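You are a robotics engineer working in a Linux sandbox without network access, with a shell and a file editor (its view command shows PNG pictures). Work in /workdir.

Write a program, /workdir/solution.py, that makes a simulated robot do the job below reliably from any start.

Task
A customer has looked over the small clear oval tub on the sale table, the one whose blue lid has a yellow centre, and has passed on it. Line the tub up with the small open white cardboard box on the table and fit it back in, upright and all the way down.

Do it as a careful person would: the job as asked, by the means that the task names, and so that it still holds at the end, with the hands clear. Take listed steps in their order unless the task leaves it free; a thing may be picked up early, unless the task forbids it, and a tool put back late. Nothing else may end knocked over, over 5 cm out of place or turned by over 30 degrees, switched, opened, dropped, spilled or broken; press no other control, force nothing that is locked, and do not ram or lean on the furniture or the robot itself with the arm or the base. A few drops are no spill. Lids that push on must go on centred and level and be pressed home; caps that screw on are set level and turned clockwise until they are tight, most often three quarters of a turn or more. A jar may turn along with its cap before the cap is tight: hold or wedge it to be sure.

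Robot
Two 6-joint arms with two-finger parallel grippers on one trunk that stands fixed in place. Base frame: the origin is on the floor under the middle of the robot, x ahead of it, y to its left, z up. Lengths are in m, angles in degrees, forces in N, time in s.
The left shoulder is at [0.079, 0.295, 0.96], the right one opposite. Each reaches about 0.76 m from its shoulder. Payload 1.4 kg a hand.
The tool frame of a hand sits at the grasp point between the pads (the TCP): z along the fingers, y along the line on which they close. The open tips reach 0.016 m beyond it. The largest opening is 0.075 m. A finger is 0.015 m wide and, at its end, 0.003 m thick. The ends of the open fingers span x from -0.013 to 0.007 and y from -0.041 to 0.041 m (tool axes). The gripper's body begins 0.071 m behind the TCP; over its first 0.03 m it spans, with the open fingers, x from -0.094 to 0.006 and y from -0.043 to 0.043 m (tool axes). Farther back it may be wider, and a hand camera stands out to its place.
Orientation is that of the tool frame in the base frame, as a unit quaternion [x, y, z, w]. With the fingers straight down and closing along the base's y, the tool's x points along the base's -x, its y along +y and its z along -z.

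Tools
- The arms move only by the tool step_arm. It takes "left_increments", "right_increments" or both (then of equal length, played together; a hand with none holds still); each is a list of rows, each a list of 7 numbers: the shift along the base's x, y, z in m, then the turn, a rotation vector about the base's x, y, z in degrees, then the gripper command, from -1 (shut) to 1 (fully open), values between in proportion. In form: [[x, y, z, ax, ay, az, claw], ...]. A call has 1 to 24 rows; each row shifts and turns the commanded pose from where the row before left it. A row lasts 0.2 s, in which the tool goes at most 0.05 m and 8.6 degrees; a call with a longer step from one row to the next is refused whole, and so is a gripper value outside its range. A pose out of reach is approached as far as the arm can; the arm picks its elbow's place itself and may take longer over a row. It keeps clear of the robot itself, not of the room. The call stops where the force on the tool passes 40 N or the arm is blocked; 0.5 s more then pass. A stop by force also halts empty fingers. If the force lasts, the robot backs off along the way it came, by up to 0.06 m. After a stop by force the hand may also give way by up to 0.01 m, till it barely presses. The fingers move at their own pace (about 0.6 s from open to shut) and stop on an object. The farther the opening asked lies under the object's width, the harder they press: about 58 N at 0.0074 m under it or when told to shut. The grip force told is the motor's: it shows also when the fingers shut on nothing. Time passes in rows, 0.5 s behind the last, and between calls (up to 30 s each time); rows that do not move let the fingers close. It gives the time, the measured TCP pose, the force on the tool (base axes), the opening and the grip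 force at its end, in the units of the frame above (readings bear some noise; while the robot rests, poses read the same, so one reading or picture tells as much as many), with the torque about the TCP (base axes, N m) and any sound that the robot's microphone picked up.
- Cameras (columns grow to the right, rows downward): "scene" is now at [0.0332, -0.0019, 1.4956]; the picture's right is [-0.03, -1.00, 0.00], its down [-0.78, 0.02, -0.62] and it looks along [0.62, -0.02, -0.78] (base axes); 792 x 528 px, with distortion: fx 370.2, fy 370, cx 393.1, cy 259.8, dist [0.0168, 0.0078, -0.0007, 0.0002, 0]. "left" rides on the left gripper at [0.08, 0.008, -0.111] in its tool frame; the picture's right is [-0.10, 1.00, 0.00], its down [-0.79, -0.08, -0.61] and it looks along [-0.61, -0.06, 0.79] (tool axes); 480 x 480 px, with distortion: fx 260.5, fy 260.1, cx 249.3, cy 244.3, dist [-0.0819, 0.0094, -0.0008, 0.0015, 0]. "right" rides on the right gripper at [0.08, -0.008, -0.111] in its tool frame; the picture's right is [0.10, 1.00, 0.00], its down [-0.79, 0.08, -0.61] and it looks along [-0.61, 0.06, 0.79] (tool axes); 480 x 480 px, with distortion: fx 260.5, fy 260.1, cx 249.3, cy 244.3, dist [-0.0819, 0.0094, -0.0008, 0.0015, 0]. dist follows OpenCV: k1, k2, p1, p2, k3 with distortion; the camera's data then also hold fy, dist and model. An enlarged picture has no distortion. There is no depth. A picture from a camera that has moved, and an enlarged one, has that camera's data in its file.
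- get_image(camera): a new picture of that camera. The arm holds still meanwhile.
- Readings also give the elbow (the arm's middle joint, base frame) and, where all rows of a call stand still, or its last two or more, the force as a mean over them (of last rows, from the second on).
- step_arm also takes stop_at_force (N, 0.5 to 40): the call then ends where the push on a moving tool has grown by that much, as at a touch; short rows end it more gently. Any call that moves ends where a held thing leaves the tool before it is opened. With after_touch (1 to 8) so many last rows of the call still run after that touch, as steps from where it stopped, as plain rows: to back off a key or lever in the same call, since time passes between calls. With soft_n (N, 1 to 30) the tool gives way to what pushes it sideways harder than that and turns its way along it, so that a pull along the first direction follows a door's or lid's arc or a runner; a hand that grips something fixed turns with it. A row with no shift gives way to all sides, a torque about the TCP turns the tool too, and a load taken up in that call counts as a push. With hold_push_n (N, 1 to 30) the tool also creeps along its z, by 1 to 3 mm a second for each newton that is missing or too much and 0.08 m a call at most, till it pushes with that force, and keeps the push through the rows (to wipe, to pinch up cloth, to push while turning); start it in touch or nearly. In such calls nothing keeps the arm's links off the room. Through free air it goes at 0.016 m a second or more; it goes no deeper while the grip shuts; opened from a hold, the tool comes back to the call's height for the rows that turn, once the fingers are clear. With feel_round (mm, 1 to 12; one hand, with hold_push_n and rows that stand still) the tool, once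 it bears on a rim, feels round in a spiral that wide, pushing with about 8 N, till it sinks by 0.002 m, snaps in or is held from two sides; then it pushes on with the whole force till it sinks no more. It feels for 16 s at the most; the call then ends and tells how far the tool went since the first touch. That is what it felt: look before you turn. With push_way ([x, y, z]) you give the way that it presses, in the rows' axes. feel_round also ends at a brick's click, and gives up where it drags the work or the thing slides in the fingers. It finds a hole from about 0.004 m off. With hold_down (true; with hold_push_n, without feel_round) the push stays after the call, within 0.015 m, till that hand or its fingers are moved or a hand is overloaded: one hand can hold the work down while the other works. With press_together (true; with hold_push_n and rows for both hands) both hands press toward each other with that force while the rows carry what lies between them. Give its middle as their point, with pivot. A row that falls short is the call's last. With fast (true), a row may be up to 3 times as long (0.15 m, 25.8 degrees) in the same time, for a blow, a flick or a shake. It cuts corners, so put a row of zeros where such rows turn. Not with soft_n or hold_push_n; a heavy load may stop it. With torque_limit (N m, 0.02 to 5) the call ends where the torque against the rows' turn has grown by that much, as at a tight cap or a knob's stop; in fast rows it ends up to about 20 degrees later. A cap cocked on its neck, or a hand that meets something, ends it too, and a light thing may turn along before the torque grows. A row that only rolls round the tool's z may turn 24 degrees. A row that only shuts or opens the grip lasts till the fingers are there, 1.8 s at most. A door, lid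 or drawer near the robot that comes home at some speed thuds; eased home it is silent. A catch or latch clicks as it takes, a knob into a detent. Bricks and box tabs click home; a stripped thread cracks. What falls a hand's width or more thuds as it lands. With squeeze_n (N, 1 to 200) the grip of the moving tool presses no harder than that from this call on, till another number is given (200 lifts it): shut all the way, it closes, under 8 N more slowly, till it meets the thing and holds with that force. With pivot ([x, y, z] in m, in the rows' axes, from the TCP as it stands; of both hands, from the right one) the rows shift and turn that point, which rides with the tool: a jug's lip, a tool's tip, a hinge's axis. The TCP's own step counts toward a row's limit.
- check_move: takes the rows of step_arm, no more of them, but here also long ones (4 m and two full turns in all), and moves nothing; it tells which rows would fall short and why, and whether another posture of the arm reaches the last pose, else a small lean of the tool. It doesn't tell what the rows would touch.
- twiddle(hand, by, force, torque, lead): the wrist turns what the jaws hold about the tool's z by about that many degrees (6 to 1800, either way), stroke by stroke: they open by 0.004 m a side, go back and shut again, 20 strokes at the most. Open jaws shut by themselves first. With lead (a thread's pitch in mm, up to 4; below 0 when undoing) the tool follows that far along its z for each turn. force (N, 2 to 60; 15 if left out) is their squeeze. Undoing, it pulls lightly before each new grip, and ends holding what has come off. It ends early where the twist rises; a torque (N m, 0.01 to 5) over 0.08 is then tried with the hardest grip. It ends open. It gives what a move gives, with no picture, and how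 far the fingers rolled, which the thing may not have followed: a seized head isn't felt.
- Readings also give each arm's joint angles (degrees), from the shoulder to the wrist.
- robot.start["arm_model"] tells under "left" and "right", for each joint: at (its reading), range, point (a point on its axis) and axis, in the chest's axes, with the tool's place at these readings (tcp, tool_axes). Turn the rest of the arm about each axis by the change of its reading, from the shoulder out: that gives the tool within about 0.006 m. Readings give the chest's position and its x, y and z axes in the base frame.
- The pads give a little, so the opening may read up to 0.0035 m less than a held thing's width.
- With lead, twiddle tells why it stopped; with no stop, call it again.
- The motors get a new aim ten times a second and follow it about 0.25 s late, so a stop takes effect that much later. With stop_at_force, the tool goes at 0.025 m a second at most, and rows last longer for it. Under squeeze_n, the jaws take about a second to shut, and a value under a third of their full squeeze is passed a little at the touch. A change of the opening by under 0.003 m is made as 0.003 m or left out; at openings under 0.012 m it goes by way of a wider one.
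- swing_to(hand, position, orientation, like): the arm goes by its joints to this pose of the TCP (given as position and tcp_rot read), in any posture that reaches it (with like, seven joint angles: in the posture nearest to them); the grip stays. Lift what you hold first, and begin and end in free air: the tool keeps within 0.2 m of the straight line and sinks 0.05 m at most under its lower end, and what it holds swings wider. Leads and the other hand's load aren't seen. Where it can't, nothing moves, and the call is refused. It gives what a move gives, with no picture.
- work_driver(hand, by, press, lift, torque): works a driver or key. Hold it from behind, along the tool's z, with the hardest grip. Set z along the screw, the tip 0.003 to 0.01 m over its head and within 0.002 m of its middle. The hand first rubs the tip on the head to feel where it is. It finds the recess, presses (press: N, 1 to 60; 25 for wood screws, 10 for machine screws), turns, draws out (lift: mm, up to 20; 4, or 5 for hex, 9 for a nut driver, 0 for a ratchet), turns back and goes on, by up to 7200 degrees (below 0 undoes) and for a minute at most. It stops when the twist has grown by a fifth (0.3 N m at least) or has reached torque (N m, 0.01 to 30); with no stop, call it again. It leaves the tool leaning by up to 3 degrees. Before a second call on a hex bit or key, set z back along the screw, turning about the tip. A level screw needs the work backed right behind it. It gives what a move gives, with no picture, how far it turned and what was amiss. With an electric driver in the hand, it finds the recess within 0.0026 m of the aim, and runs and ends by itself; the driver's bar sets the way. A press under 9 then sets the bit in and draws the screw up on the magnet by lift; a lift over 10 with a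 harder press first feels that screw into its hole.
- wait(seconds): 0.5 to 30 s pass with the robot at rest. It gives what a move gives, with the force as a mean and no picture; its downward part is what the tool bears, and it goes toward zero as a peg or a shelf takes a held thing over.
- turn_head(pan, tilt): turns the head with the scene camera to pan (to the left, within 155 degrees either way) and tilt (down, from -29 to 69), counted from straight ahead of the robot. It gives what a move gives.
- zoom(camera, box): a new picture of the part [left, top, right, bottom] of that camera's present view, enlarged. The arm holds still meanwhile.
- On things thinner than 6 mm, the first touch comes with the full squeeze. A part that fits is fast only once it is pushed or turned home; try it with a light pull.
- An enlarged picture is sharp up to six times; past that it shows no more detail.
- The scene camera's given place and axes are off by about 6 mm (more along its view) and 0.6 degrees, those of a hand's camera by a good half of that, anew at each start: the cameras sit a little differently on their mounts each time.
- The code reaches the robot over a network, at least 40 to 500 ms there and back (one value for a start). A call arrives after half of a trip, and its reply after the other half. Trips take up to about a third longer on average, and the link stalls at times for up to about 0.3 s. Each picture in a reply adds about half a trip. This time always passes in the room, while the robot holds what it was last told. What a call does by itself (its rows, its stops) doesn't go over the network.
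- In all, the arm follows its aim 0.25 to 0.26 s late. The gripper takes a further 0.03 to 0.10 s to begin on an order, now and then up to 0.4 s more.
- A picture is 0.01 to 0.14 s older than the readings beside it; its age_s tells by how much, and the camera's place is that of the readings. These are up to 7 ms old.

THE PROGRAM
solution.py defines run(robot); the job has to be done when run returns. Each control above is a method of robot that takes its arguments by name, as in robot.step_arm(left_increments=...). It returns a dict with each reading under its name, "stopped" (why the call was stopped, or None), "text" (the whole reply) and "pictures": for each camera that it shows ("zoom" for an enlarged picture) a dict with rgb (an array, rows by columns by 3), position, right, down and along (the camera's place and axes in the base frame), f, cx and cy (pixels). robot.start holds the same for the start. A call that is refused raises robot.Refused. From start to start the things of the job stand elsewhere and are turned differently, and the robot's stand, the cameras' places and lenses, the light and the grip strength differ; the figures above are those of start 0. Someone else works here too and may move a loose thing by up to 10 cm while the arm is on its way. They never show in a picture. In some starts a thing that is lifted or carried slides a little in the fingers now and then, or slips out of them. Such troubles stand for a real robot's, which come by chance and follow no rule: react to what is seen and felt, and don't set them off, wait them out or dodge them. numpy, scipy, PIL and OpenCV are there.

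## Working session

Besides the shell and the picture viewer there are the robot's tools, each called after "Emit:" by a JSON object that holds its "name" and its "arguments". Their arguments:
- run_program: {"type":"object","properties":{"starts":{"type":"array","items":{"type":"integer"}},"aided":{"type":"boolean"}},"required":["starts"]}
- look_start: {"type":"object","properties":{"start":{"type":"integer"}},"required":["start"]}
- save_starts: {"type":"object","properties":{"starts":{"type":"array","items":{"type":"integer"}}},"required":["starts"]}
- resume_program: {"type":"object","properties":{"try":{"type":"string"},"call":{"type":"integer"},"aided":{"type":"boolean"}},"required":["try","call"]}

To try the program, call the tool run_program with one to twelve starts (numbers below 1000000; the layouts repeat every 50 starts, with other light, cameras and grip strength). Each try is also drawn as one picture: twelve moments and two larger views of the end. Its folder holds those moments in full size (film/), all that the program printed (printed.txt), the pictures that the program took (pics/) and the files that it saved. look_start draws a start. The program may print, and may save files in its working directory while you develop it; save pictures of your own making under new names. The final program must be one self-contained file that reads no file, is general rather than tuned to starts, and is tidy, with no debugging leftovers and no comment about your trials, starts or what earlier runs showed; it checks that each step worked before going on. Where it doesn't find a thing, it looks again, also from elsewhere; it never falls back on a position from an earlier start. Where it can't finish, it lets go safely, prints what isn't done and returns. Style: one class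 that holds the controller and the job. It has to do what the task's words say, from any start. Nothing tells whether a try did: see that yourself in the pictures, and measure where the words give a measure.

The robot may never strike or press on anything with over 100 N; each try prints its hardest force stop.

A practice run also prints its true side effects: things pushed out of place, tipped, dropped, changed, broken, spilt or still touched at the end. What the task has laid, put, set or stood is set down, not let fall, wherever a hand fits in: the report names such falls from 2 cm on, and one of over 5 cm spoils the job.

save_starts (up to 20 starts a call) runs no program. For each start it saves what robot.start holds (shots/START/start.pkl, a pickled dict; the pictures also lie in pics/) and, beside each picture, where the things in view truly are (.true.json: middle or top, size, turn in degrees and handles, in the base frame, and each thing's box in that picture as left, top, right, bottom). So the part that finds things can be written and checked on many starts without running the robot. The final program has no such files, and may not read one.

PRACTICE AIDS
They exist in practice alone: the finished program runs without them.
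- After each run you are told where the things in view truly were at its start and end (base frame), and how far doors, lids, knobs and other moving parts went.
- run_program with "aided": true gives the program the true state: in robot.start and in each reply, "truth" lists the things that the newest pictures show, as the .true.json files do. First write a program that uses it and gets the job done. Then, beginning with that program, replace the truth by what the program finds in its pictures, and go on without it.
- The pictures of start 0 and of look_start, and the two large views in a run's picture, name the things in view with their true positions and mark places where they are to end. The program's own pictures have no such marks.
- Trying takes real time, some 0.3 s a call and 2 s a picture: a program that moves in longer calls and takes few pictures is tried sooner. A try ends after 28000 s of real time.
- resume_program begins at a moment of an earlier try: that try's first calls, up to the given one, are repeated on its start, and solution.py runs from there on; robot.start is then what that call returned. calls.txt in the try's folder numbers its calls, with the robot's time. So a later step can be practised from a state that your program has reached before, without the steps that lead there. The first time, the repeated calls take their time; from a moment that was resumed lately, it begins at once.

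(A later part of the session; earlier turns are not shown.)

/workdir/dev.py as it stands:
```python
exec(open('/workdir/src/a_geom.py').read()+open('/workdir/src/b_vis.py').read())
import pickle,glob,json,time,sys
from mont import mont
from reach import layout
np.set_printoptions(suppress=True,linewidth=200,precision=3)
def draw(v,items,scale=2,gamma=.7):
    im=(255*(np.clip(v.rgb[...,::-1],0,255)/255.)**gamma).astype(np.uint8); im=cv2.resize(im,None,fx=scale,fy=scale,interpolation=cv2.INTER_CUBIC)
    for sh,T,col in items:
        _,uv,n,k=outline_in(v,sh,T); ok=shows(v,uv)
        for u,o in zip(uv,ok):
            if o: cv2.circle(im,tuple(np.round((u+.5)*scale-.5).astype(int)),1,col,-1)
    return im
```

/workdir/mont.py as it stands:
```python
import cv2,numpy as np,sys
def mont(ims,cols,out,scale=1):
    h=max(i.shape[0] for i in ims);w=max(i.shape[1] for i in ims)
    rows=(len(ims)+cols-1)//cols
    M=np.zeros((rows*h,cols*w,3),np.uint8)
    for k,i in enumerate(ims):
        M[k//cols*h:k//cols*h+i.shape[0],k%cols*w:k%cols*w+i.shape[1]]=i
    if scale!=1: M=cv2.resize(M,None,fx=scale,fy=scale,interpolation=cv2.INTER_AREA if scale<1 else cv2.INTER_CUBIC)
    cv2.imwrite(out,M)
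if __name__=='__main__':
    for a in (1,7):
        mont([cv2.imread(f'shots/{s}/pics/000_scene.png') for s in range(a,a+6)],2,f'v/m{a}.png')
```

View /workdir/v/a.png

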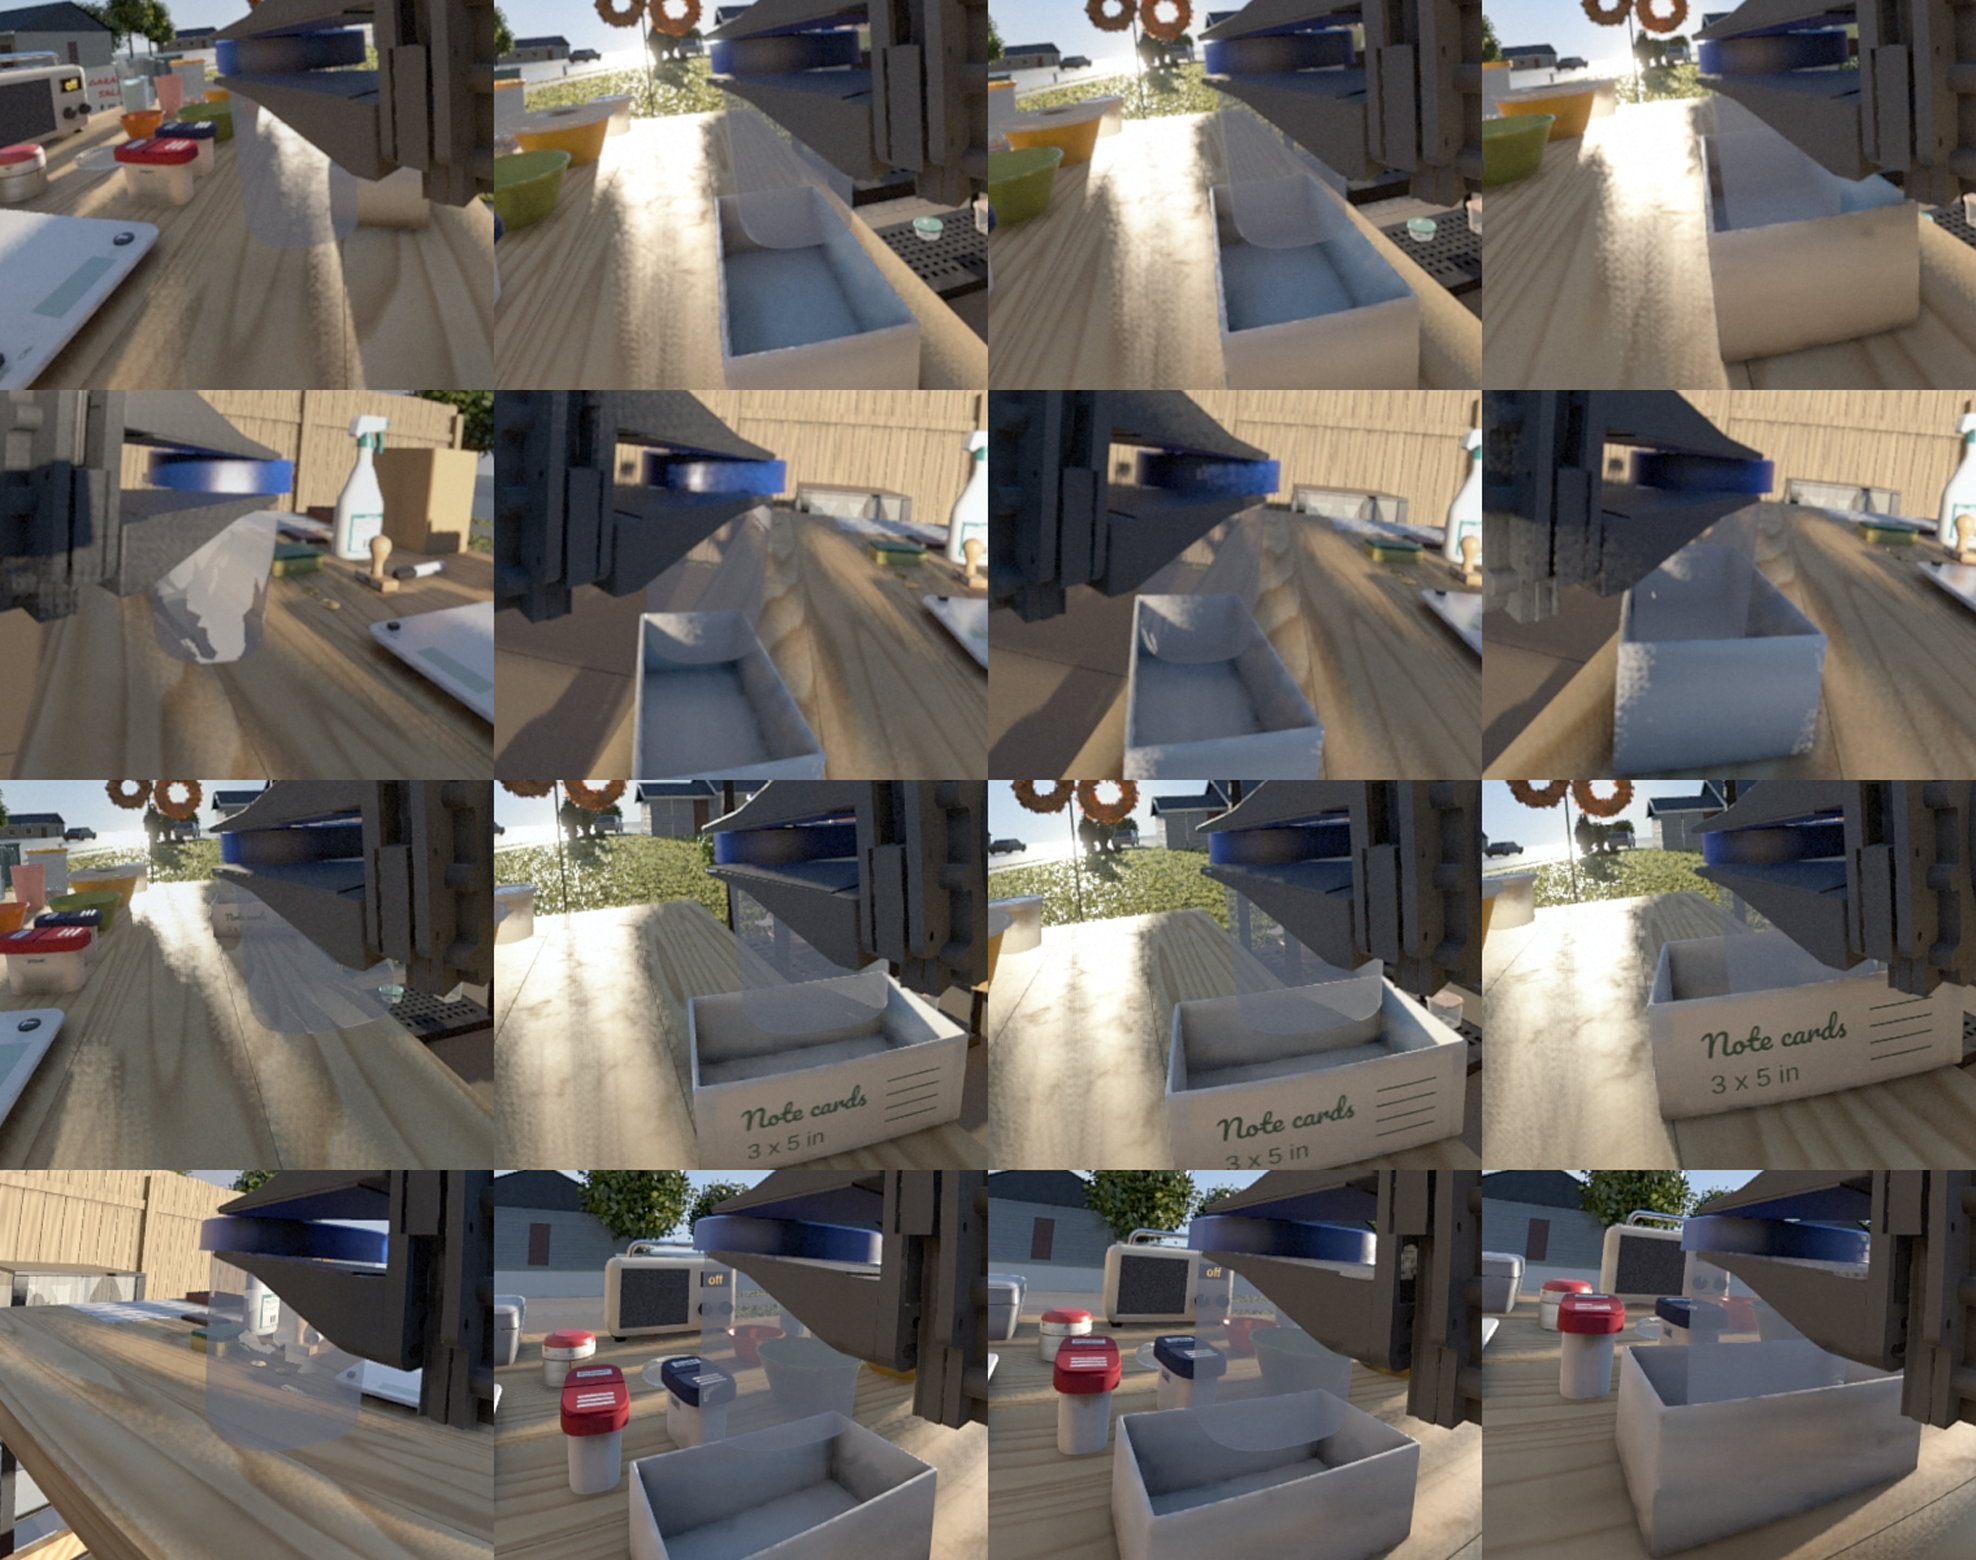

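```bash
cd /workdir; cat > t11.py <<'E'
from dev import *
ims=[]
for d in sorted(glob.glob('runs/010*')):
    L=pickle.load(open(d+'/log.pkl','rb'))
    H=[o['pictures']['zoom'] for n,k,o in L if n=='zoom']
    for i in(2,4,7,9):
        c=H[i]; im=(255*(c['rgb'][...,::-1]/255.)**.7).astype(np.uint8)
        ims.append(im[:,100:700])
mont(ims,4,'v/a.png',.75)
E
python t11.py
```

```text
(no output)
```

View /workdir/v/a.png

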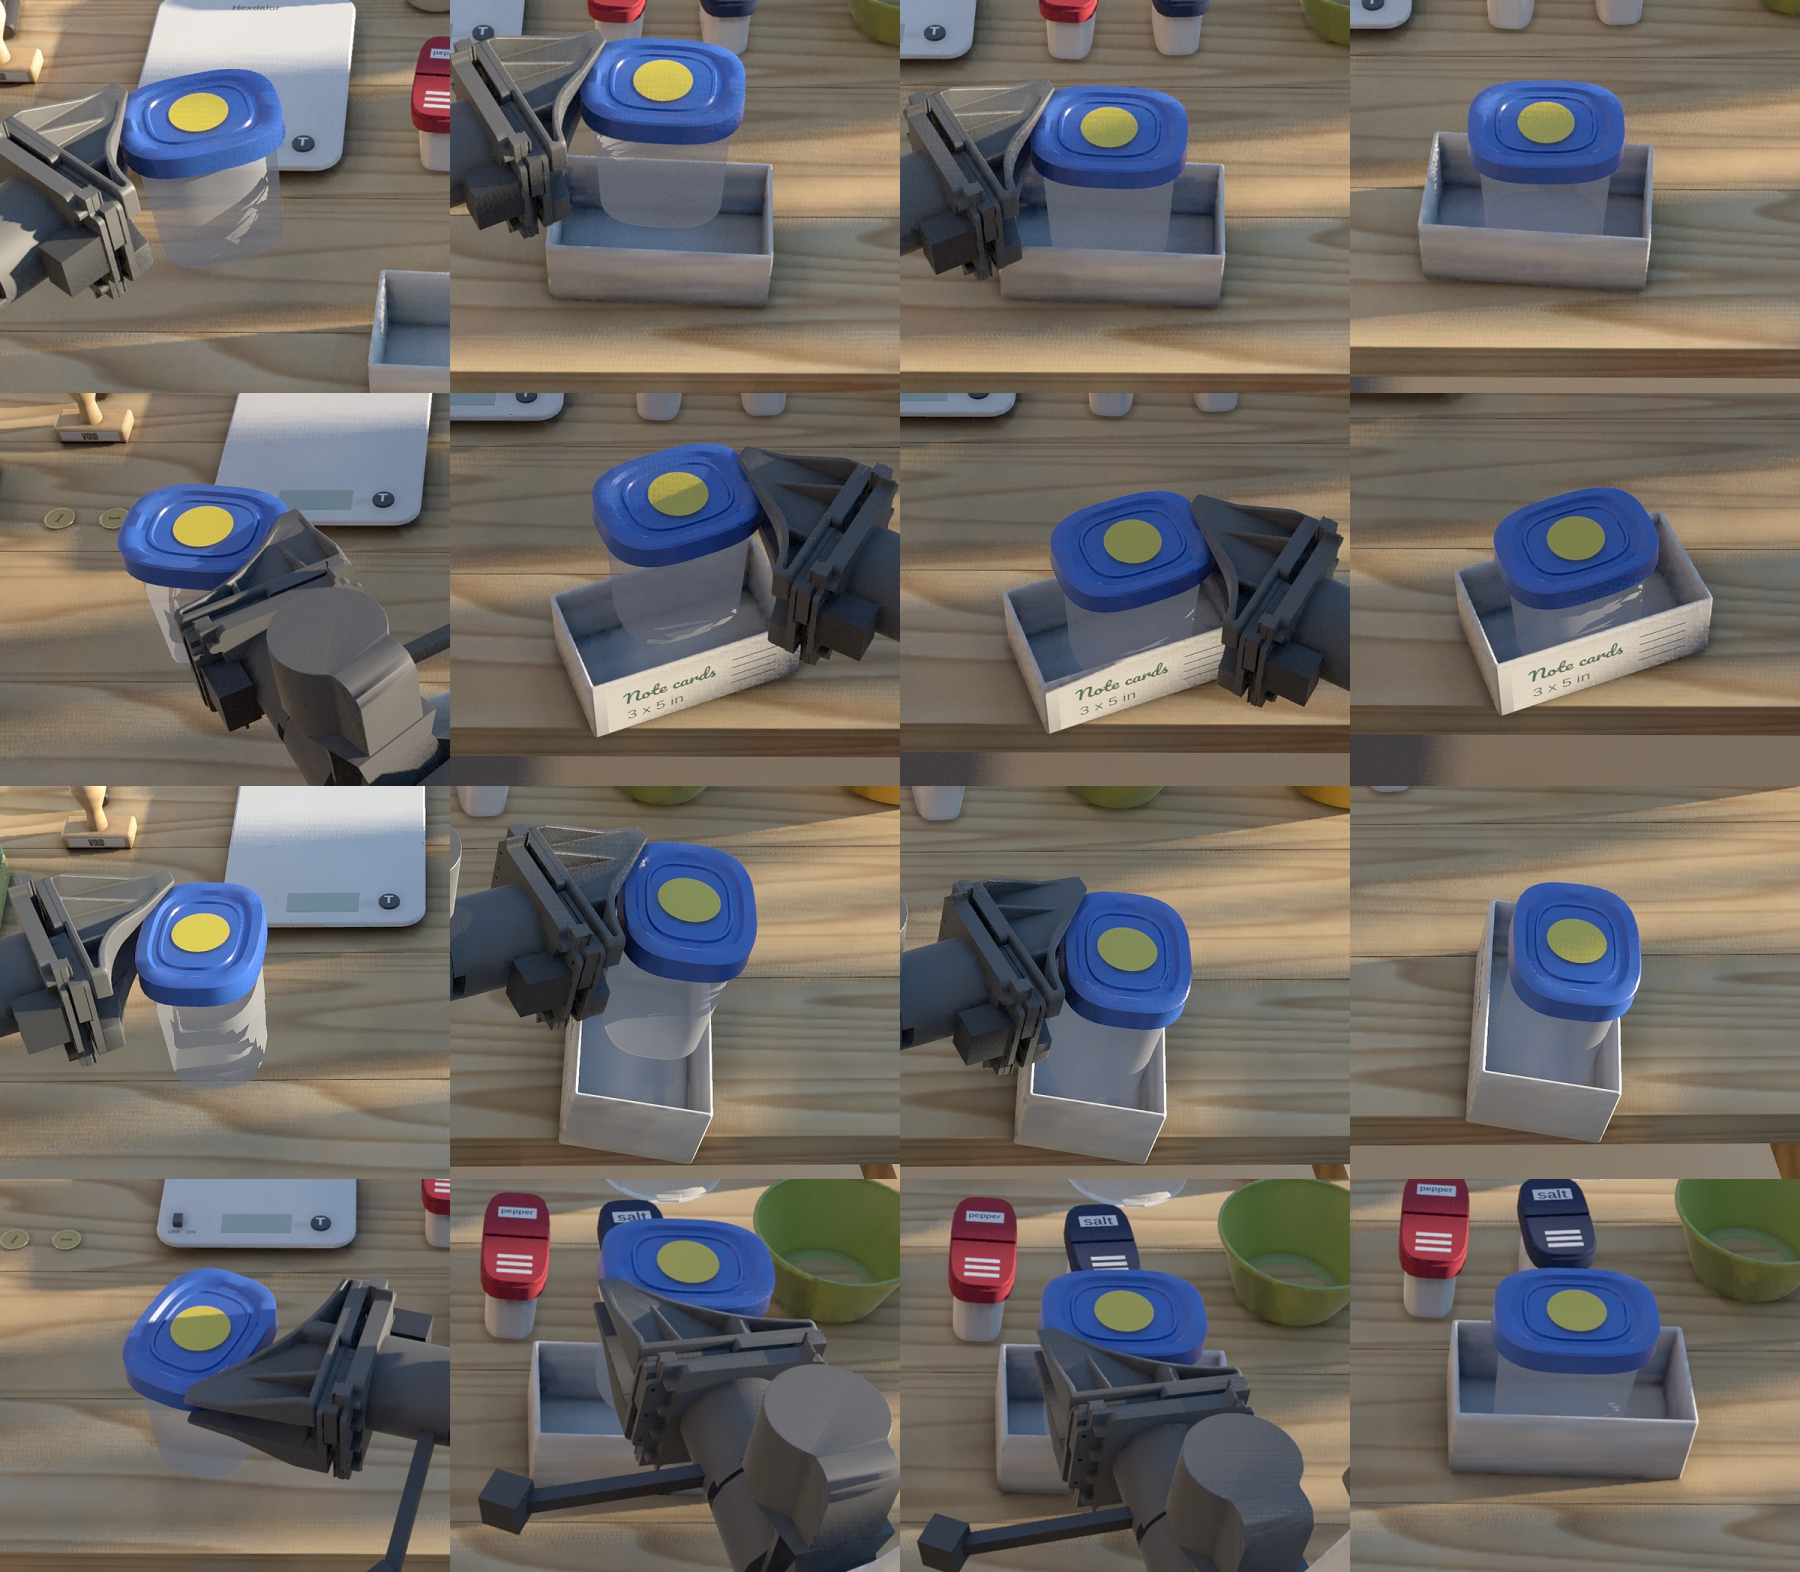

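Emit:
{"name": "run_program", "arguments": {"starts": [2,3,4,5,6,7,8,9,10,11,12,13], "aided": true}}

```text
start 2: the program ran to its end; ended at 93 s after 77 calls; force stops 0; side effects: none; picture: runs/011_start2/film.png
truly, at the start (base frame, m): oval tub middle [0.676, 0.228, 0.85], turned 155.0 degrees; white box top [0.613, 0.054, 0.804], turned 176.0 degrees; small cardboard tray middle [0.613, 0.054, 0.827], turned 176.0 degrees
truly, at the end (base frame, m): oval tub middle [0.626, 0.052, 0.854], turned 86.0 degrees; white box top [0.621, 0.053, 0.804], turned 176.0 degrees
truly, parts that move: scale power switch slides from 0 (shut) to 8 (open) mm: 0 at the start, 0 to 0 on the way, 0 at the end; kitchen scale tare button slides from 0 (shut) to 2 (open) mm: -0 at the start, -0 to -0 on the way, -0 at the end; pepper-labeled shaker flap turns from 0 (shut) to 120 (open) degrees: -0 at the start, -0 to -0 on the way, -0 at the end; salt-labeled shaker flap turns from 0 (shut) to 120 (open) degrees: -0 at the start, -0 to -0 on the way, -0 at the end

start 3: the program ran to its end; ended at 77 s after 67 calls; force stops 0; side effects: none; picture: runs/011_start3/film.png
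truly, at the start (base frame, m): oval tub middle [0.538, 0.176, 0.85], turned 1.0 degrees; white box top [0.535, -0.034, 0.804], turned -39.0 degrees; oval tub lid middle [0.538, 0.176, 0.896], turned 1.0 degrees; small cardboard tray middle [0.535, -0.034, 0.827], turned -39.0 degrees
truly, at the end (base frame, m): oval tub middle [0.532, -0.035, 0.854], turned 51.0 degrees; white box top [0.535, -0.034, 0.804], turned -39.0 degrees; oval tub lid middle [0.532, -0.035, 0.9], turned 51.0 degrees
truly, parts that move: pepper-labeled shaker flap turns from 0 (shut) to 120 (open) degrees: -0 at the start, -0 to -0 on the way, -0 at the end; salt-labeled shaker flap turns from 0 (shut) to 120 (open) degrees: -0 at the start, -0 to -0 on the way, -0 at the end; kitchen scale tare button slides from 0 (shut) to 2 (open) mm: -0 at the start, -0 to -0 on the way, -0 at the end; scale power switch slides from 0 (shut) to 8 (open) mm: 0 at the start, 0 to 0 on the way, 0 at the end

start 4: the program ran to its end; ended at 103 s after 81 calls; force stops 0; side effects: none; picture: runs/011_start4/film.png
truly, at the start (base frame, m): oval tub middle [0.669, 0.065, 0.85], turned -54.0 degrees; white box top [0.594, -0.11, 0.804], turned -79.0 degrees; oval tub lid middle [0.669, 0.065, 0.896], turned -54.0 degrees; small cardboard tray middle [0.594, -0.11, 0.827], turned -79.0 degrees
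truly, at the end (base frame, m): oval tub middle [0.596, -0.115, 0.854], turned 9.0 degrees; white box top [0.594, -0.111, 0.804], turned -79.0 degrees; oval tub lid middle [0.596, -0.115, 0.9], turned 9.0 degrees
truly, parts that move: pepper-labeled shaker flap turns from 0 (shut) to 120 (open) degrees: -0 at the start, -0 to -0 on the way, -0 at the end; salt-labeled shaker flap turns from 0 (shut) to 120 (open) degrees: -0 at the start, -0 to -0 on the way, -0 at the end; scale power switch slides from 0 (shut) to 8 (open) mm: 0 at the start, 0 to 0 on the way, 0 at the end; dial turns from 0 (shut) to 355 (open) degrees: 0 at the start, 0 to 0 on the way, 0 at the end; kitchen scale tare button slides from 0 (shut) to 2 (open) mm: -0 at the start, -0 to -0 on the way, -0 at the end

start 5: the program ran to its end; ended at 84 s after 98 calls; force stops 0; side effects: none; picture: runs/011_start5/film.png
truly, at the start (base frame, m): oval tub middle [0.635, 0.224, 0.85], turned -123.0 degrees; small cardboard tray middle [0.581, -0.208, 0.827], turned -28.0 degrees
truly, at the end (base frame, m): oval tub middle [0.597, -0.216, 0.854], turned -121.0 degrees; white box top [0.593, -0.216, 0.804], turned -32.0 degrees; oval tub lid middle [0.597, -0.216, 0.9], turned -121.0 degrees; small cardboard tray middle [0.593, -0.216, 0.827], turned -32.0 degrees
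truly, parts that move: kitchen scale tare button slides from 0 (shut) to 2 (open) mm: -0 at the start, -0 to -0 on the way, -0 at the end; pepper-labeled shaker flap turns from 0 (shut) to 120 (open) degrees: -0 at the start, -0 to -0 on the way, -0 at the end; salt-labeled shaker flap turns from 0 (shut) to 120 (open) degrees: -0 at the start, -0 to -0 on the way, -0 at the end; scale power switch slides from 0 (shut) to 8 (open) mm: 0 at the start, 0 to 0 on the way, 0 at the end

start 6: the program ran to its end; ended at 92 s after 80 calls; force stops 0; side effects: none; picture: runs/011_start6/film.png
truly, at the start (base frame, m): oval tub middle [0.618, 0.157, 0.85], turned 143.0 degrees; white box top [0.59, 0.001, 0.804], turned -90.0 degrees; oval tub lid middle [0.618, 0.157, 0.896], turned 143.0 degrees; small cardboard tray middle [0.59, 0.001, 0.827], turned -90.0 degrees
truly, at the end (base frame, m): oval tub middle [0.59, 0.002, 0.854], turned -175.0 degrees; white box top [0.59, 0.001, 0.804], turned -90.0 degrees
truly, parts that move: pepper-labeled shaker flap turns from 0 (shut) to 120 (open) degrees: -0 at the start, -0 to -0 on the way, -0 at the end; kitchen scale tare button slides from 0 (shut) to 2 (open) mm: -0 at the start, -0 to -0 on the way, -0 at the end; salt-labeled shaker flap turns from 0 (shut) to 120 (open) degrees: -0 at the start, -0 to -0 on the way, -0 at the end; scale power switch slides from 0 (shut) to 8 (open) mm: 0 at the start, 0 to 0 on the way, 0 at the end; dial turns from 0 (shut) to 355 (open) degrees: 0 at the start, 0 to 0 on the way, 0 at the end

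start 7: the program ran to its end; ended at 82 s after 73 calls; force stops 0; side effects: none; picture: runs/011_start7/film.png
truly, at the start (base frame, m): oval tub middle [0.508, 0.266, 0.85], turned -109.0 degrees; white box top [0.526, -0.023, 0.804], turned -85.0 degrees; oval tub lid middle [0.508, 0.266, 0.896], turned -109.0 degrees; small cardboard tray middle [0.526, -0.023, 0.827], turned -85.0 degrees
truly, at the end (base frame, m): oval tub middle [0.508, 0.266, 0.85], turned -109.0 degrees; white box top [0.526, -0.023, 0.804], turned -85.0 degrees; oval tub lid middle [0.508, 0.266, 0.896], turned -109.0 degrees
truly, parts that move: kitchen scale tare button slides from 0 (shut) to 2 (open) mm: -0 at the start, -0 to -0 on the way, -0 at the end; pepper-labeled shaker flap turns from 0 (shut) to 120 (open) degrees: -0 at the start, -0 to -0 on the way, -0 at the end; scale power switch slides from 0 (shut) to 8 (open) mm: 0 at the start, 0 to 0 on the way, 0 at the end; salt-labeled shaker flap turns from 0 (shut) to 120 (open) degrees: -0 at the start, -0 to -0 on the way, -0 at the end

start 8: the program ran to its end; ended at 78 s after 79 calls; force stops 0; side effects: none; picture: runs/011_start8/film.png
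truly, at the start (base frame, m): oval tub middle [0.588, 0.094, 0.85], turned -76.0 degrees; small cardboard tray middle [0.609, -0.193, 0.827], turned -166.0 degrees; oval tub lid middle [0.588, 0.094, 0.896], turned -76.0 degrees
truly, at the end (base frame, m): oval tub middle [0.588, 0.094, 0.85], turned -76.0 degrees; white box top [0.609, -0.193, 0.804], turned -166.0 degrees; small cardboard tray middle [0.609, -0.193, 0.827], turned -166.0 degrees
truly, parts that move: pepper-labeled shaker flap turns from 0 (shut) to 120 (open) degrees: -0 at the start, -0 to -0 on the way, -0 at the end; salt-labeled shaker flap turns from 0 (shut) to 120 (open) degrees: -0 at the start, -0 to -0 on the way, -0 at the end; kitchen scale tare button slides from 0 (shut) to 2 (open) mm: -0 at the start, -0 to -0 on the way, -0 at the end; scale power switch slides from 0 (shut) to 8 (open) mm: 0 at the start, 0 to 0 on the way, 0 at the end

start 9: the program ran to its end; ended at 66 s after 76 calls; force stops 0; side effects: none; picture: runs/011_start9/film.png
truly, at the start (base frame, m): oval tub middle [0.682, 0.056, 0.85], turned -80.0 degrees; white box top [0.544, -0.098, 0.804], turned -174.0 degrees; small cardboard tray middle [0.544, -0.098, 0.827], turned -174.0 degrees; oval tub lid middle [0.682, 0.056, 0.896], turned -80.0 degrees
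truly, at the end (base frame, m): oval tub middle [0.682, 0.056, 0.85], turned -80.0 degrees; white box top [0.544, -0.098, 0.804], turned -174.0 degrees; small cardboard tray middle [0.544, -0.098, 0.827], turned -174.0 degrees
truly, parts that move: pepper-labeled shaker flap turns from 0 (shut) to 120 (open) degrees: -0 at the start, -0 to -0 on the way, -0 at the end; salt-labeled shaker flap turns from 0 (shut) to 120 (open) degrees: -0 at the start, -0 to -0 on the way, -0 at the end; dial turns from 0 (shut) to 355 (open) degrees: 0 at the start, 0 to 0 on the way, 0 at the end; kitchen scale tare button slides from 0 (shut) to 2 (open) mm: -0 at the start, -0 to -0 on the way, -0 at the end; scale power switch slides from 0 (shut) to 8 (open) mm: 0 at the start, 0 to 0 on the way, 0 at the end

start 10: the program ran to its end; ended at 60 s after 71 calls; force stops 0; side effects: none; picture: runs/011_start10/film.png
truly, at the start (base frame, m): oval tub middle [0.527, 0.172, 0.85], turned 50.0 degrees; white box top [0.565, -0.101, 0.804], turned -103.0 degrees; small cardboard tray middle [0.565, -0.101, 0.827], turned -103.0 degrees; oval tub lid middle [0.527, 0.172, 0.896], turned 50.0 degrees
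truly, at the end (base frame, m): oval tub middle [0.565, -0.096, 0.854], turned -14.0 degrees; white box top [0.565, -0.101, 0.804], turned -103.0 degrees; oval tub lid middle [0.565, -0.096, 0.9], turned -14.0 degrees; small cardboard tray middle [0.565, -0.101, 0.827], turned -103.0 degrees
truly, parts that move: kitchen scale tare button slides from 0 (shut) to 2 (open) mm: -0 at the start, -0 to -0 on the way, -0 at the end; pepper-labeled shaker flap turns from 0 (shut) to 120 (open) degrees: -0 at the start, -0 to -0 on the way, -0 at the end; salt-labeled shaker flap turns from 0 (shut) to 120 (open) degrees: -0 at the start, -0 to -0 on the way, -0 at the end; scale power switch slides from 0 (shut) to 8 (open) mm: 0 at the start, 0 to 0 on the way, 0 at the end

start 11: the program ran to its end; ended at 65 s after 81 calls; force stops 0; side effects: none; picture: runs/011_start11/film.png
truly, at the start (base frame, m): oval tub middle [0.614, 0.106, 0.85], turned -120.0 degrees; white box top [0.584, -0.148, 0.804], turned 60.0 degrees; small cardboard tray middle [0.584, -0.148, 0.827], turned 60.0 degrees; oval tub lid middle [0.614, 0.106, 0.896], turned -120.0 degrees
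truly, at the end (base frame, m): oval tub middle [0.585, -0.143, 0.854], turned 150.0 degrees; white box top [0.584, -0.148, 0.804], turned 60.0 degrees; oval tub lid middle [0.585, -0.143, 0.9], turned 150.0 degrees; small cardboard tray middle [0.584, -0.148, 0.827], turned 60.0 degrees
truly, parts that move: pepper-labeled shaker flap turns from 0 (shut) to 120 (open) degrees: -0 at the start, -0 to -0 on the way, -0 at the end; salt-labeled shaker flap turns from 0 (shut) to 120 (open) degrees: -0 at the start, -0 to -0 on the way, -0 at the end; kitchen scale tare button slides from 0 (shut) to 2 (open) mm: -0 at the start, -0 to -0 on the way, -0 at the end; scale power switch slides from 0 (shut) to 8 (open) mm: 0 at the start, 0 to 0 on the way, 0 at the end; dial turns from 0 (shut) to 355 (open) degrees: 0 at the start, 0 to 0 on the way, 0 at the end

start 12: the program ran to its end; ended at 99 s after 80 calls; force stops 0; side effects: none; picture: runs/011_start12/film.png
truly, at the start (base frame, m): oval tub middle [0.644, 0.056, 0.85], turned -11.0 degrees; white box top [0.643, -0.207, 0.804], turned 46.0 degrees; small cardboard tray middle [0.643, -0.207, 0.827], turned 46.0 degrees; oval tub lid middle [0.644, 0.056, 0.896], turned -11.0 degrees
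truly, at the end (base frame, m): oval tub middle [0.642, -0.208, 0.854], turned -43.0 degrees; white box top [0.643, -0.207, 0.804], turned 46.0 degrees; oval tub lid middle [0.642, -0.208, 0.9], turned -43.0 degrees
truly, parts that move: kitchen scale tare button slides from 0 (shut) to 2 (open) mm: -0 at the start, -0 to -0 on the way, -0 at the end; pepper-labeled shaker flap turns from 0 (shut) to 120 (open) degrees: -0 at the start, -0 to -0 on the way, -0 at the end; salt-labeled shaker flap turns from 0 (shut) to 120 (open) degrees: -0 at the start, -0 to -0 on the way, -0 at the end; scale power switch slides from 0 (shut) to 8 (open) mm: 0 at the start, 0 to 0 on the way, 0 at the end; dial turns from 0 (shut) to 355 (open) degrees: 0 at the start, 0 to 0 on the way, 0 at the end

start 13: the program ran to its end; ended at 60 s after 70 calls; force stops 0; side effects: none; picture: runs/011_start13/film.png
truly, at the start (base frame, m): oval tub middle [0.553, 0.162, 0.85], turned -13.0 degrees; white box top [0.561, -0.078, 0.804], turned -66.0 degrees; oval tub lid middle [0.553, 0.162, 0.896], turned -13.0 degrees; small cardboard tray middle [0.561, -0.078, 0.827], turned -66.0 degrees
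truly, at the end (base frame, m): oval tub middle [0.559, -0.079, 0.854], turned 27.0 degrees; white box top [0.561, -0.078, 0.804], turned -66.0 degrees; oval tub lid middle [0.559, -0.079, 0.9], turned 27.0 degrees
truly, parts that move: pepper-labeled shaker flap turns from 0 (shut) to 120 (open) degrees: -0 at the start, -0 to -0 on the way, -0 at the end; salt-labeled shaker flap turns from 0 (shut) to 120 (open) degrees: -0 at the start, -0 to -0 on the way, -0 at the end; kitchen scale tare button slides from 0 (shut) to 2 (open) mm: -0 at the start, -0 to -0 on the way, -0 at the end; scale power switch slides from 0 (shut) to 8 (open) mm: 0 at the start, 0 to 0 on the way, 0 at the end
```

```bash
cd /workdir; for s in 7 8 9; do echo $s; head -11 runs/011_start$s/out.txt | cut -c1-150; done; for s in 2 3 4 5 6 10 11 12 13; do echo $s; grep -E "near|shut|0.075|0.02 |end" runs/011_start$s/out.txt| cut -c1-150; done
```

```text
7
[7] plan right 0 [  1.  300.    0.    0.1  -0. ] || tub[  7 289  23] lid[  7 289  69] yaw 66 tilt 0 box [0.526, -0.023, 0.827] -85
[12] look 0.9977 [-37.5   6.8  23.9] 0.9957 [ 4.3 -0.  -1.3] 0.0003 || tub[  7 289  23] lid[  7 289  69] yaw 66 tilt 0 box [0.526, -0.023, 0.827] -85
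[14] look 0.9799 [-41.5   7.7  26.4] 0.8746 [ 4.2 -0.  -1.5] 0.0003 || tub[  7 289  23] lid[  7 289  69] yaw 66 tilt 0 box [0.526, -0.023, 0.827] -85
[20] near 0.7352 [ 0.7 -0.8 -1.5] [ 0.1  0.6 -0. ] 0.0003 || tub[  7 289  23] lid[  7 289  69] yaw 66 tilt 0 box [0.526, -0.023, 0.827] -85
[23] crept [-0.4 -0.   0.1] || tub[  7 289  23] lid[  7 289  69] yaw 66 tilt 0 box [0.526, -0.023, 0.827] -85
[24] in [-0.4 -0.   0.1] || tub[  7 289  23] lid[  7 289  69] yaw 66 tilt 0 box [0.526, -0.023, 0.827] -85
[26] shut 0.0 || tub[  7 289  23] lid[  7 289  69] yaw 66 tilt 0 box [0.526, -0.023, 0.827] -85
[31] up 0.0 || tub[  7 289  23] lid[  7 289  69] yaw 66 tilt 0 box [0.526, -0.023, 0.827] -85
[36] box 0.075 0.696 [  4.8  17.1 -13.6] [3.7 1.5 0.3] || tub[  7 289  23] lid[  7 289  69] yaw 66 tilt 0 box [0.526, -0.023, 0.827] -85
[43] box 0.062 0.6917 [0.4 1.3 0.9] [0.5 0.4 0.1] || tub[  7 289  23] lid[  7 289  69] yaw 66 tilt 0 box [0.526, -0.023, 0.827] -85
[48] box 0.062 0.6775 [0.6 0.  0.9] [-0.1 -0.1 -0. ] || tub[  7 289  23] lid[  7 289  69] yaw 66 tilt 0 box [0.526, -0.023, 0.827] -85
8
[7] plan right 0 [ -1.  350.    0.    0.1  -0. ] || tub[-284   49   23] lid[-284   49   69] yaw 0 tilt 0 box [0.609, -0.193, 0.827] -166
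[12] look 1.0 [ 16.5 -11.1  -8.8] -1.2994 [ 1.8  0.  -5.3] 0.0036 || tub[-284   49   23] lid[-284   49   69] yaw 0 tilt 0 box [0.609, -0.193, 0.827] -
[14] look 1.0 [ 18.1 -12.1  -9.2] -1.5988 [ 2.   0.  -5.3] 0.0035 || tub[-284   49   23] lid[-284   49   69] yaw 0 tilt 0 box [0.609, -0.193, 0.827] -
[18] near 0.8899 [-2.8  3.1 -0.5] [-1.  -1.2 -0.3] 0.0035 || tub[-284   49   23] lid[-284   49   69] yaw 0 tilt 0 box [0.609, -0.193, 0.827] -166
[21] crept [-0.3 -1.1  1.2] || tub[-284   49   23] lid[-284   49   69] yaw 0 tilt 0 box [0.609, -0.193, 0.827] -166
[24] in [ 0.2 -0.6 -0.3] || tub[-284   49   23] lid[-284   49   69] yaw 0 tilt 0 box [0.609, -0.193, 0.827] -166
[26] shut 0.0004 || tub[-284   49   23] lid[-284   49   69] yaw 0 tilt 0 box [0.609, -0.193, 0.827] -166
[31] up 0.0004 || tub[-284   49   23] lid[-284   49   69] yaw 0 tilt 0 box [0.609, -0.193, 0.827] -166
[36] box 0.075 0.765 [-2.6  0.8 -0.8] [0.9 0.6 0.2] || tub[-284   49   23] lid[-284   49   69] yaw 0 tilt 0 box [0.609, -0.193, 0.827] -166
[50] box 0.062 0.7893 [-0.2  1.6 -0.3] [ 0.3 -0.5 -0. ] || tub[-284   49   23] lid[-284   49   69] yaw 0 tilt 0 box [0.609, -0.193, 0.827] -166
[55] box 0.062 0.7762 [ 0.6 -0.7  0.3] [ 0. -0. -0.] || tub[-284   49   23] lid[-284   49   69] yaw 0 tilt 0 box [0.609, -0.193, 0.827] -166
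9
[7] plan left 0 [ -1.  280.    0.    0.1  -0.1] || tub[-139  153   23] lid[-139  153   69] yaw 4 tilt 0 box [0.544, -0.098, 0.827] -174
[12] look 0.9878 [ 2.3 -7.9  3.5] 0.7311 [-1.2 -0.   1. ] -0.0011 || tub[-139  153   23] lid[-139  153   69] yaw 4 tilt 0 box [0.544, -0.098, 0.827] -
[14] look 0.9688 [  0.8 -11.2   4.3] 0.0518 [-1.2 -0.   1.1] -0.0011 || tub[-139  153   23] lid[-139  153   69] yaw 4 tilt 0 box [0.544, -0.098, 0.827
[20] near 0.8429 [-0.1 -0.3 -0. ] [ 0.1  0.2 -0.1] -0.0016 || tub[-139  153   23] lid[-139  153   69] yaw 4 tilt 0 box [0.544, -0.098, 0.827] -174
[23] crept [1.3 0.3 0.1] || tub[-139  153   23] lid[-139  153   69] yaw 4 tilt 0 box [0.544, -0.098, 0.827] -174
[29] in [-0.4  0.4 -0.1] || tub[-139  153   23] lid[-139  153   69] yaw 4 tilt 0 box [0.544, -0.098, 0.827] -174
[31] shut 0.0 || tub[-139  153   23] lid[-139  153   69] yaw 4 tilt 0 box [0.544, -0.098, 0.827] -174
[36] up 0.0 || tub[-139  153   23] lid[-139  153   69] yaw 4 tilt 0 box [0.544, -0.098, 0.827] -174
[40] box 0.075 0.7052 [-3.5 -0.5  2.1] [-0.6  0.6 -0.8] || tub[-139  153   23] lid[-139  153   69] yaw 4 tilt 0 box [0.544, -0.098, 0.827] -174
[45] box 0.062 0.6594 [ 0.5  1.3 -0.2] [ 0.  -0.  -0.1] || tub[-139  153   23] lid[-139  153   69] yaw 4 tilt 0 box [0.544, -0.098, 0.827] -174
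[48] box 0.062 0.6766 [0.  0.1 0.1] [-0.1  0.2 -0.1] || tub[-139  153   23] lid[-139  153   69] yaw 4 tilt 0 box [0.544, -0.098, 0.827] -174
2
[19] near 0.8658 [-2.7 -0.3 -1.6] [-0.5  0.2 -0.3] -0.0012 || tub[-178   51   23] lid[-178   51   69] yaw 69 tilt 0 box [0.613, 0.054, 0.827] 176
[35] shut 0.0156 || tub[-185   53   24] lid[-186   53   69] yaw 69 tilt 1 box [0.613, 0.054, 0.827] 176
[45] box 0.075 0.6353 [0.  4.5 0.1] [-0.  -1.7 -0.1] || tub[  2   8 101] lid[  1  10 147] yaw -1 tilt 2 box [0.613, 0.054, 0.827] 176
[61] box 0.02 0.709 [-3.5  7.   3.7] [-0.5  1.1 -0.6] || tub[ 4  8 43] lid[ 5  8 89] yaw 1 tilt 1 box [0.621, 0.053, 0.827] 176
[78] end || tub[ 1  5 27] lid[ 1  5 73] yaw 0 tilt 0 box [0.621, 0.053, 0.827] 176
3
[20] near 0.9129 [ 5.3  3.6 -1.1] [-0.9  0.   0.1] -0.0032 || tub[165 130  23] lid[165 130  69] yaw -50 tilt 0 box [0.535, -0.034, 0.827] -39
[26] shut 0.0152 || tub[167 130  23] lid[167 130  69] yaw -51 tilt 0 box [0.535, -0.034, 0.827] -39
[37] box 0.075 0.5818 [-3.3  3.8 -0.7] [1.7 1.4 0.2] || tub[ -3  -1 102] lid[ -3   0 148] yaw 0 tilt 2 box [0.535, -0.034, 0.827] -39
[52] box 0.02 0.6559 [-0.1  0.   0.1] [-0.   0.  -0.3] || tub[-2  0 48] lid[-2 -1 94] yaw 0 tilt 1 box [0.535, -0.034, 0.827] -39
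[68] end || tub[-3  2 27] lid[-3  2 73] yaw 0 tilt 0 box [0.535, -0.034, 0.827] -39
4
[18] near 0.7661 [-1.8  1.   0.2] [-0.4  0.2  0. ] -0.0028 || tub[107 157  23] lid[107 157  69] yaw -65 tilt 0 box [0.594, -0.11, 0.827] -79
[24] shut 0.0154 || tub[112 158  23] lid[112 158  69] yaw -58 tilt 0 box [0.594, -0.11, 0.827] -79
[34] box 0.075 0.6551 [-4.6 -5.  -3.5] [ 0.4 -1.2 -0.4] || tub[  9   2 104] lid[ 10   2 150] yaw 7 tilt 1 box [0.594, -0.11, 0.827] -79
[59] box 0.02 0.761 [-0.1  0.4 -0.2] [-0.  0.  0.] || tub[ 0 -2 47] lid[ 0 -2 93] yaw 6 tilt 0 box [0.594, -0.11, 0.827] -79
[82] end || tub[ 1 -4 27] lid[ 1 -4 73] yaw -2 tilt 0 box [0.594, -0.111, 0.827] -79
5
[19] near 0.7294 [-1.   1.   0.5] [-0.2 -0.5 -0.2] -0.0027 || tub[407 155  23] lid[407 155  69] yaw -5 tilt 0 box [0.581, -0.208, 0.827] -28
[31] shut 0.0154 || tub[408 153  23] lid[408 153  69] yaw -5 tilt 0 box [0.581, -0.208, 0.827] -28
[42] box 0.075 0.4835 [ 10.8 -11.9   3.8] [-3.  -1.6  0.1] || tub[ 2  7 92] lid[  1   6 138] yaw -1 tilt 2 box [0.581, -0.208, 0.827] -28
[73] box 0.02 0.6031 [ 1.3 -0.8  0.3] [ 0.3  0.2 -0.4] || tub[ 0 -2 44] lid[-1  3 90] yaw -2 tilt 7 box [0.598, -0.216, 0.827] -29
[99] end || tub[ 2 -3 27] lid[ 2 -3 73] yaw 1 tilt 0 box [0.593, -0.216, 0.827] -32
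6
[19] near 0.8882 [ 1.6  0.5 -1. ] [-0.9 -0.7 -0.1] -0.0018 || tub[ 28 156  23] lid[ 28 156  69] yaw -37 tilt 0 box [0.59, 0.001, 0.827] -90
[32] shut 0.0153 || tub[ 30 159  24] lid[ 31 159  70] yaw -33 tilt 1 box [0.59, 0.001, 0.827] -90
[43] box 0.075 0.5744 [11.7 -6.4 -1.7] [-1.6 -3.3 -0.6] || tub[ -6   3 102] lid[ -4   2 148] yaw 5 tilt 3 box [0.59, 0.001, 0.827] -90
[62] box 0.02 0.6957 [ 0.3 -0.   0. ] [-0.2 -0.1 -0. ] || tub[-2  1 47] lid[-2  2 93] yaw 4 tilt 1 box [0.59, 0.001, 0.827] -90
[81] end || tub[ 0  1 27] lid[ 0  1 73] yaw 5 tilt 0 box [0.59, 0.001, 0.827] -90
10
[19] near 0.9395 [-1.2  0.9 -0.4] [ 0.1 -0.1 -0.2] -0.0015 || tub[-98 257  23] lid[-98 257  69] yaw 63 tilt 0 box [0.565, -0.101, 0.827] -103
[27] shut 0.0151 || tub[-98 257  23] lid[-98 257  69] yaw 63 tilt 0 box [0.565, -0.101, 0.827] -103
[37] box 0.075 0.6184 [-8.6  2.5 -3.9] [ 0.2 -0.4 -0.7] || tub[  8   4 107] lid[  8   3 153] yaw 0 tilt 2 box [0.565, -0.101, 0.827] -103
[56] box 0.02 0.6307 [-0.  -0.4  0.7] [ 0.3 -0.1 -0.2] || tub[-1  5 48] lid[-2  4 94] yaw -1 tilt 2 box [0.565, -0.101, 0.827] -103
[72] end || tub[-1  5 27] lid[-1  5 73] yaw -1 tilt 0 box [0.565, -0.101, 0.827] -103
11
[18] near 0.9072 [-0.1  0.7 -0.7] [-0.3  0.3 -0.1] -0.0016 || tub[ 101 -235   23] lid[ 101 -235   69] yaw -90 tilt 0 box [0.584, -0.148, 0.827] 60
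[28] shut 0.0154 || tub[ 102 -238   23] lid[ 102 -238   69] yaw 89 tilt 1 box [0.584, -0.148, 0.827] 60
[39] box 0.075 0.3578 [-12.5  -0.2  -5.4] [0.1 0.1 0.6] || tub[-2 -4 99] lid[ -3  -3 145] yaw -1 tilt 1 box [0.584, -0.148, 0.827] 60
[64] box 0.02 0.4579 [-0.4  1.9  1.1] [-0.3  0.2  1. ] || tub[ 1 -2 45] lid[ 1 -2 91] yaw 0 tilt 0 box [0.584, -0.148, 0.827] 60
[82] end || tub[ 2 -5 27] lid[ 2 -5 73] yaw 0 tilt 0 box [0.584, -0.148, 0.827] 60
12
[20] near 0.7366 [ 0.2 -1.  -2.1] [0.2 0.3 0.7] 0.0031 || tub[ 182 -190   23] lid[ 182 -190   69] yaw 33 tilt 0 box [0.643, -0.207, 0.827] 46
[34] shut 0.0152 || tub[ 181 -190   23] lid[ 181 -190   69] yaw 33 tilt 0 box [0.643, -0.207, 0.827] 46
[45] box 0.075 0.7425 [ 3.3 -3.  -2.3] [-0.9 -0.   0.2] || tub[  4   3 105] lid[  4   3 151] yaw 0 tilt 1 box [0.643, -0.207, 0.827] 46
[64] box 0.02 0.6757 [-0.2 -0.  -0. ] [ 0.1  0.2 -0. ] || tub[ 1  1 48] lid[ 1  0 94] yaw 1 tilt 1 box [0.643, -0.207, 0.827] 46
[81] end || tub[ 0  1 27] lid[ 0  1 73] yaw 1 tilt 0 box [0.643, -0.207, 0.827] 46
13
[19] near 0.9167 [0.4 1.2 0.7] [-0.3  0.3 -0. ] 0.0 || tub[ 90 223  23] lid[ 90 223  69] yaw -37 tilt 0 box [0.561, -0.078, 0.827] -66
[25] shut 0.0152 || tub[ 92 223  23] lid[ 91 223  69] yaw -35 tilt 0 box [0.561, -0.078, 0.827] -66
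[35] box 0.075 0.5288 [-3.4  3.8  1.5] [ 2.3  1.6 -0.2] || tub[ -4  -1 101] lid[ -5   2 147] yaw 3 tilt 3 box [0.561, -0.078, 0.827] -66
[55] box 0.02 0.6727 [-0.4  0.6  0. ] [-0.2  0.   0.1] || tub[-4 -1 48] lid[-4 -2 94] yaw 3 tilt 1 box [0.561, -0.078, 0.827] -66
[71] end || tub[-2  0 27] lid[-2  0 73] yaw 3 tilt 0 box [0.561, -0.078, 0.827] -66
```

```bash
cd /workdir; cat > t11.py <<'E'
from dev import *
ims=[]
for s in (7,8,9,4):
    L=pickle.load(open(f'runs/011_start{s}/log.pkl','rb'))
    H=[(k['camera'],o['pictures'][k['camera']]) for n,k,o in L if n=='get_image' and k['camera']!='scene']
    for i in(2,3,4,5):
        c=H[i][1]; im=(255*(c['rgb'][...,::-1]/255.)**.7).astype(np.uint8)
        im=cv2.rotate(im,cv2.ROTATE_90_COUNTERCLOCKWISE if c['right'][2]>0 else cv2.ROTATE_90_CLOCKWISE)
        ims.append(im[170:450,90:390])
mont(ims,4,'v/a.png',1.5)
E
python t11.py
```

```text
(no output)
```

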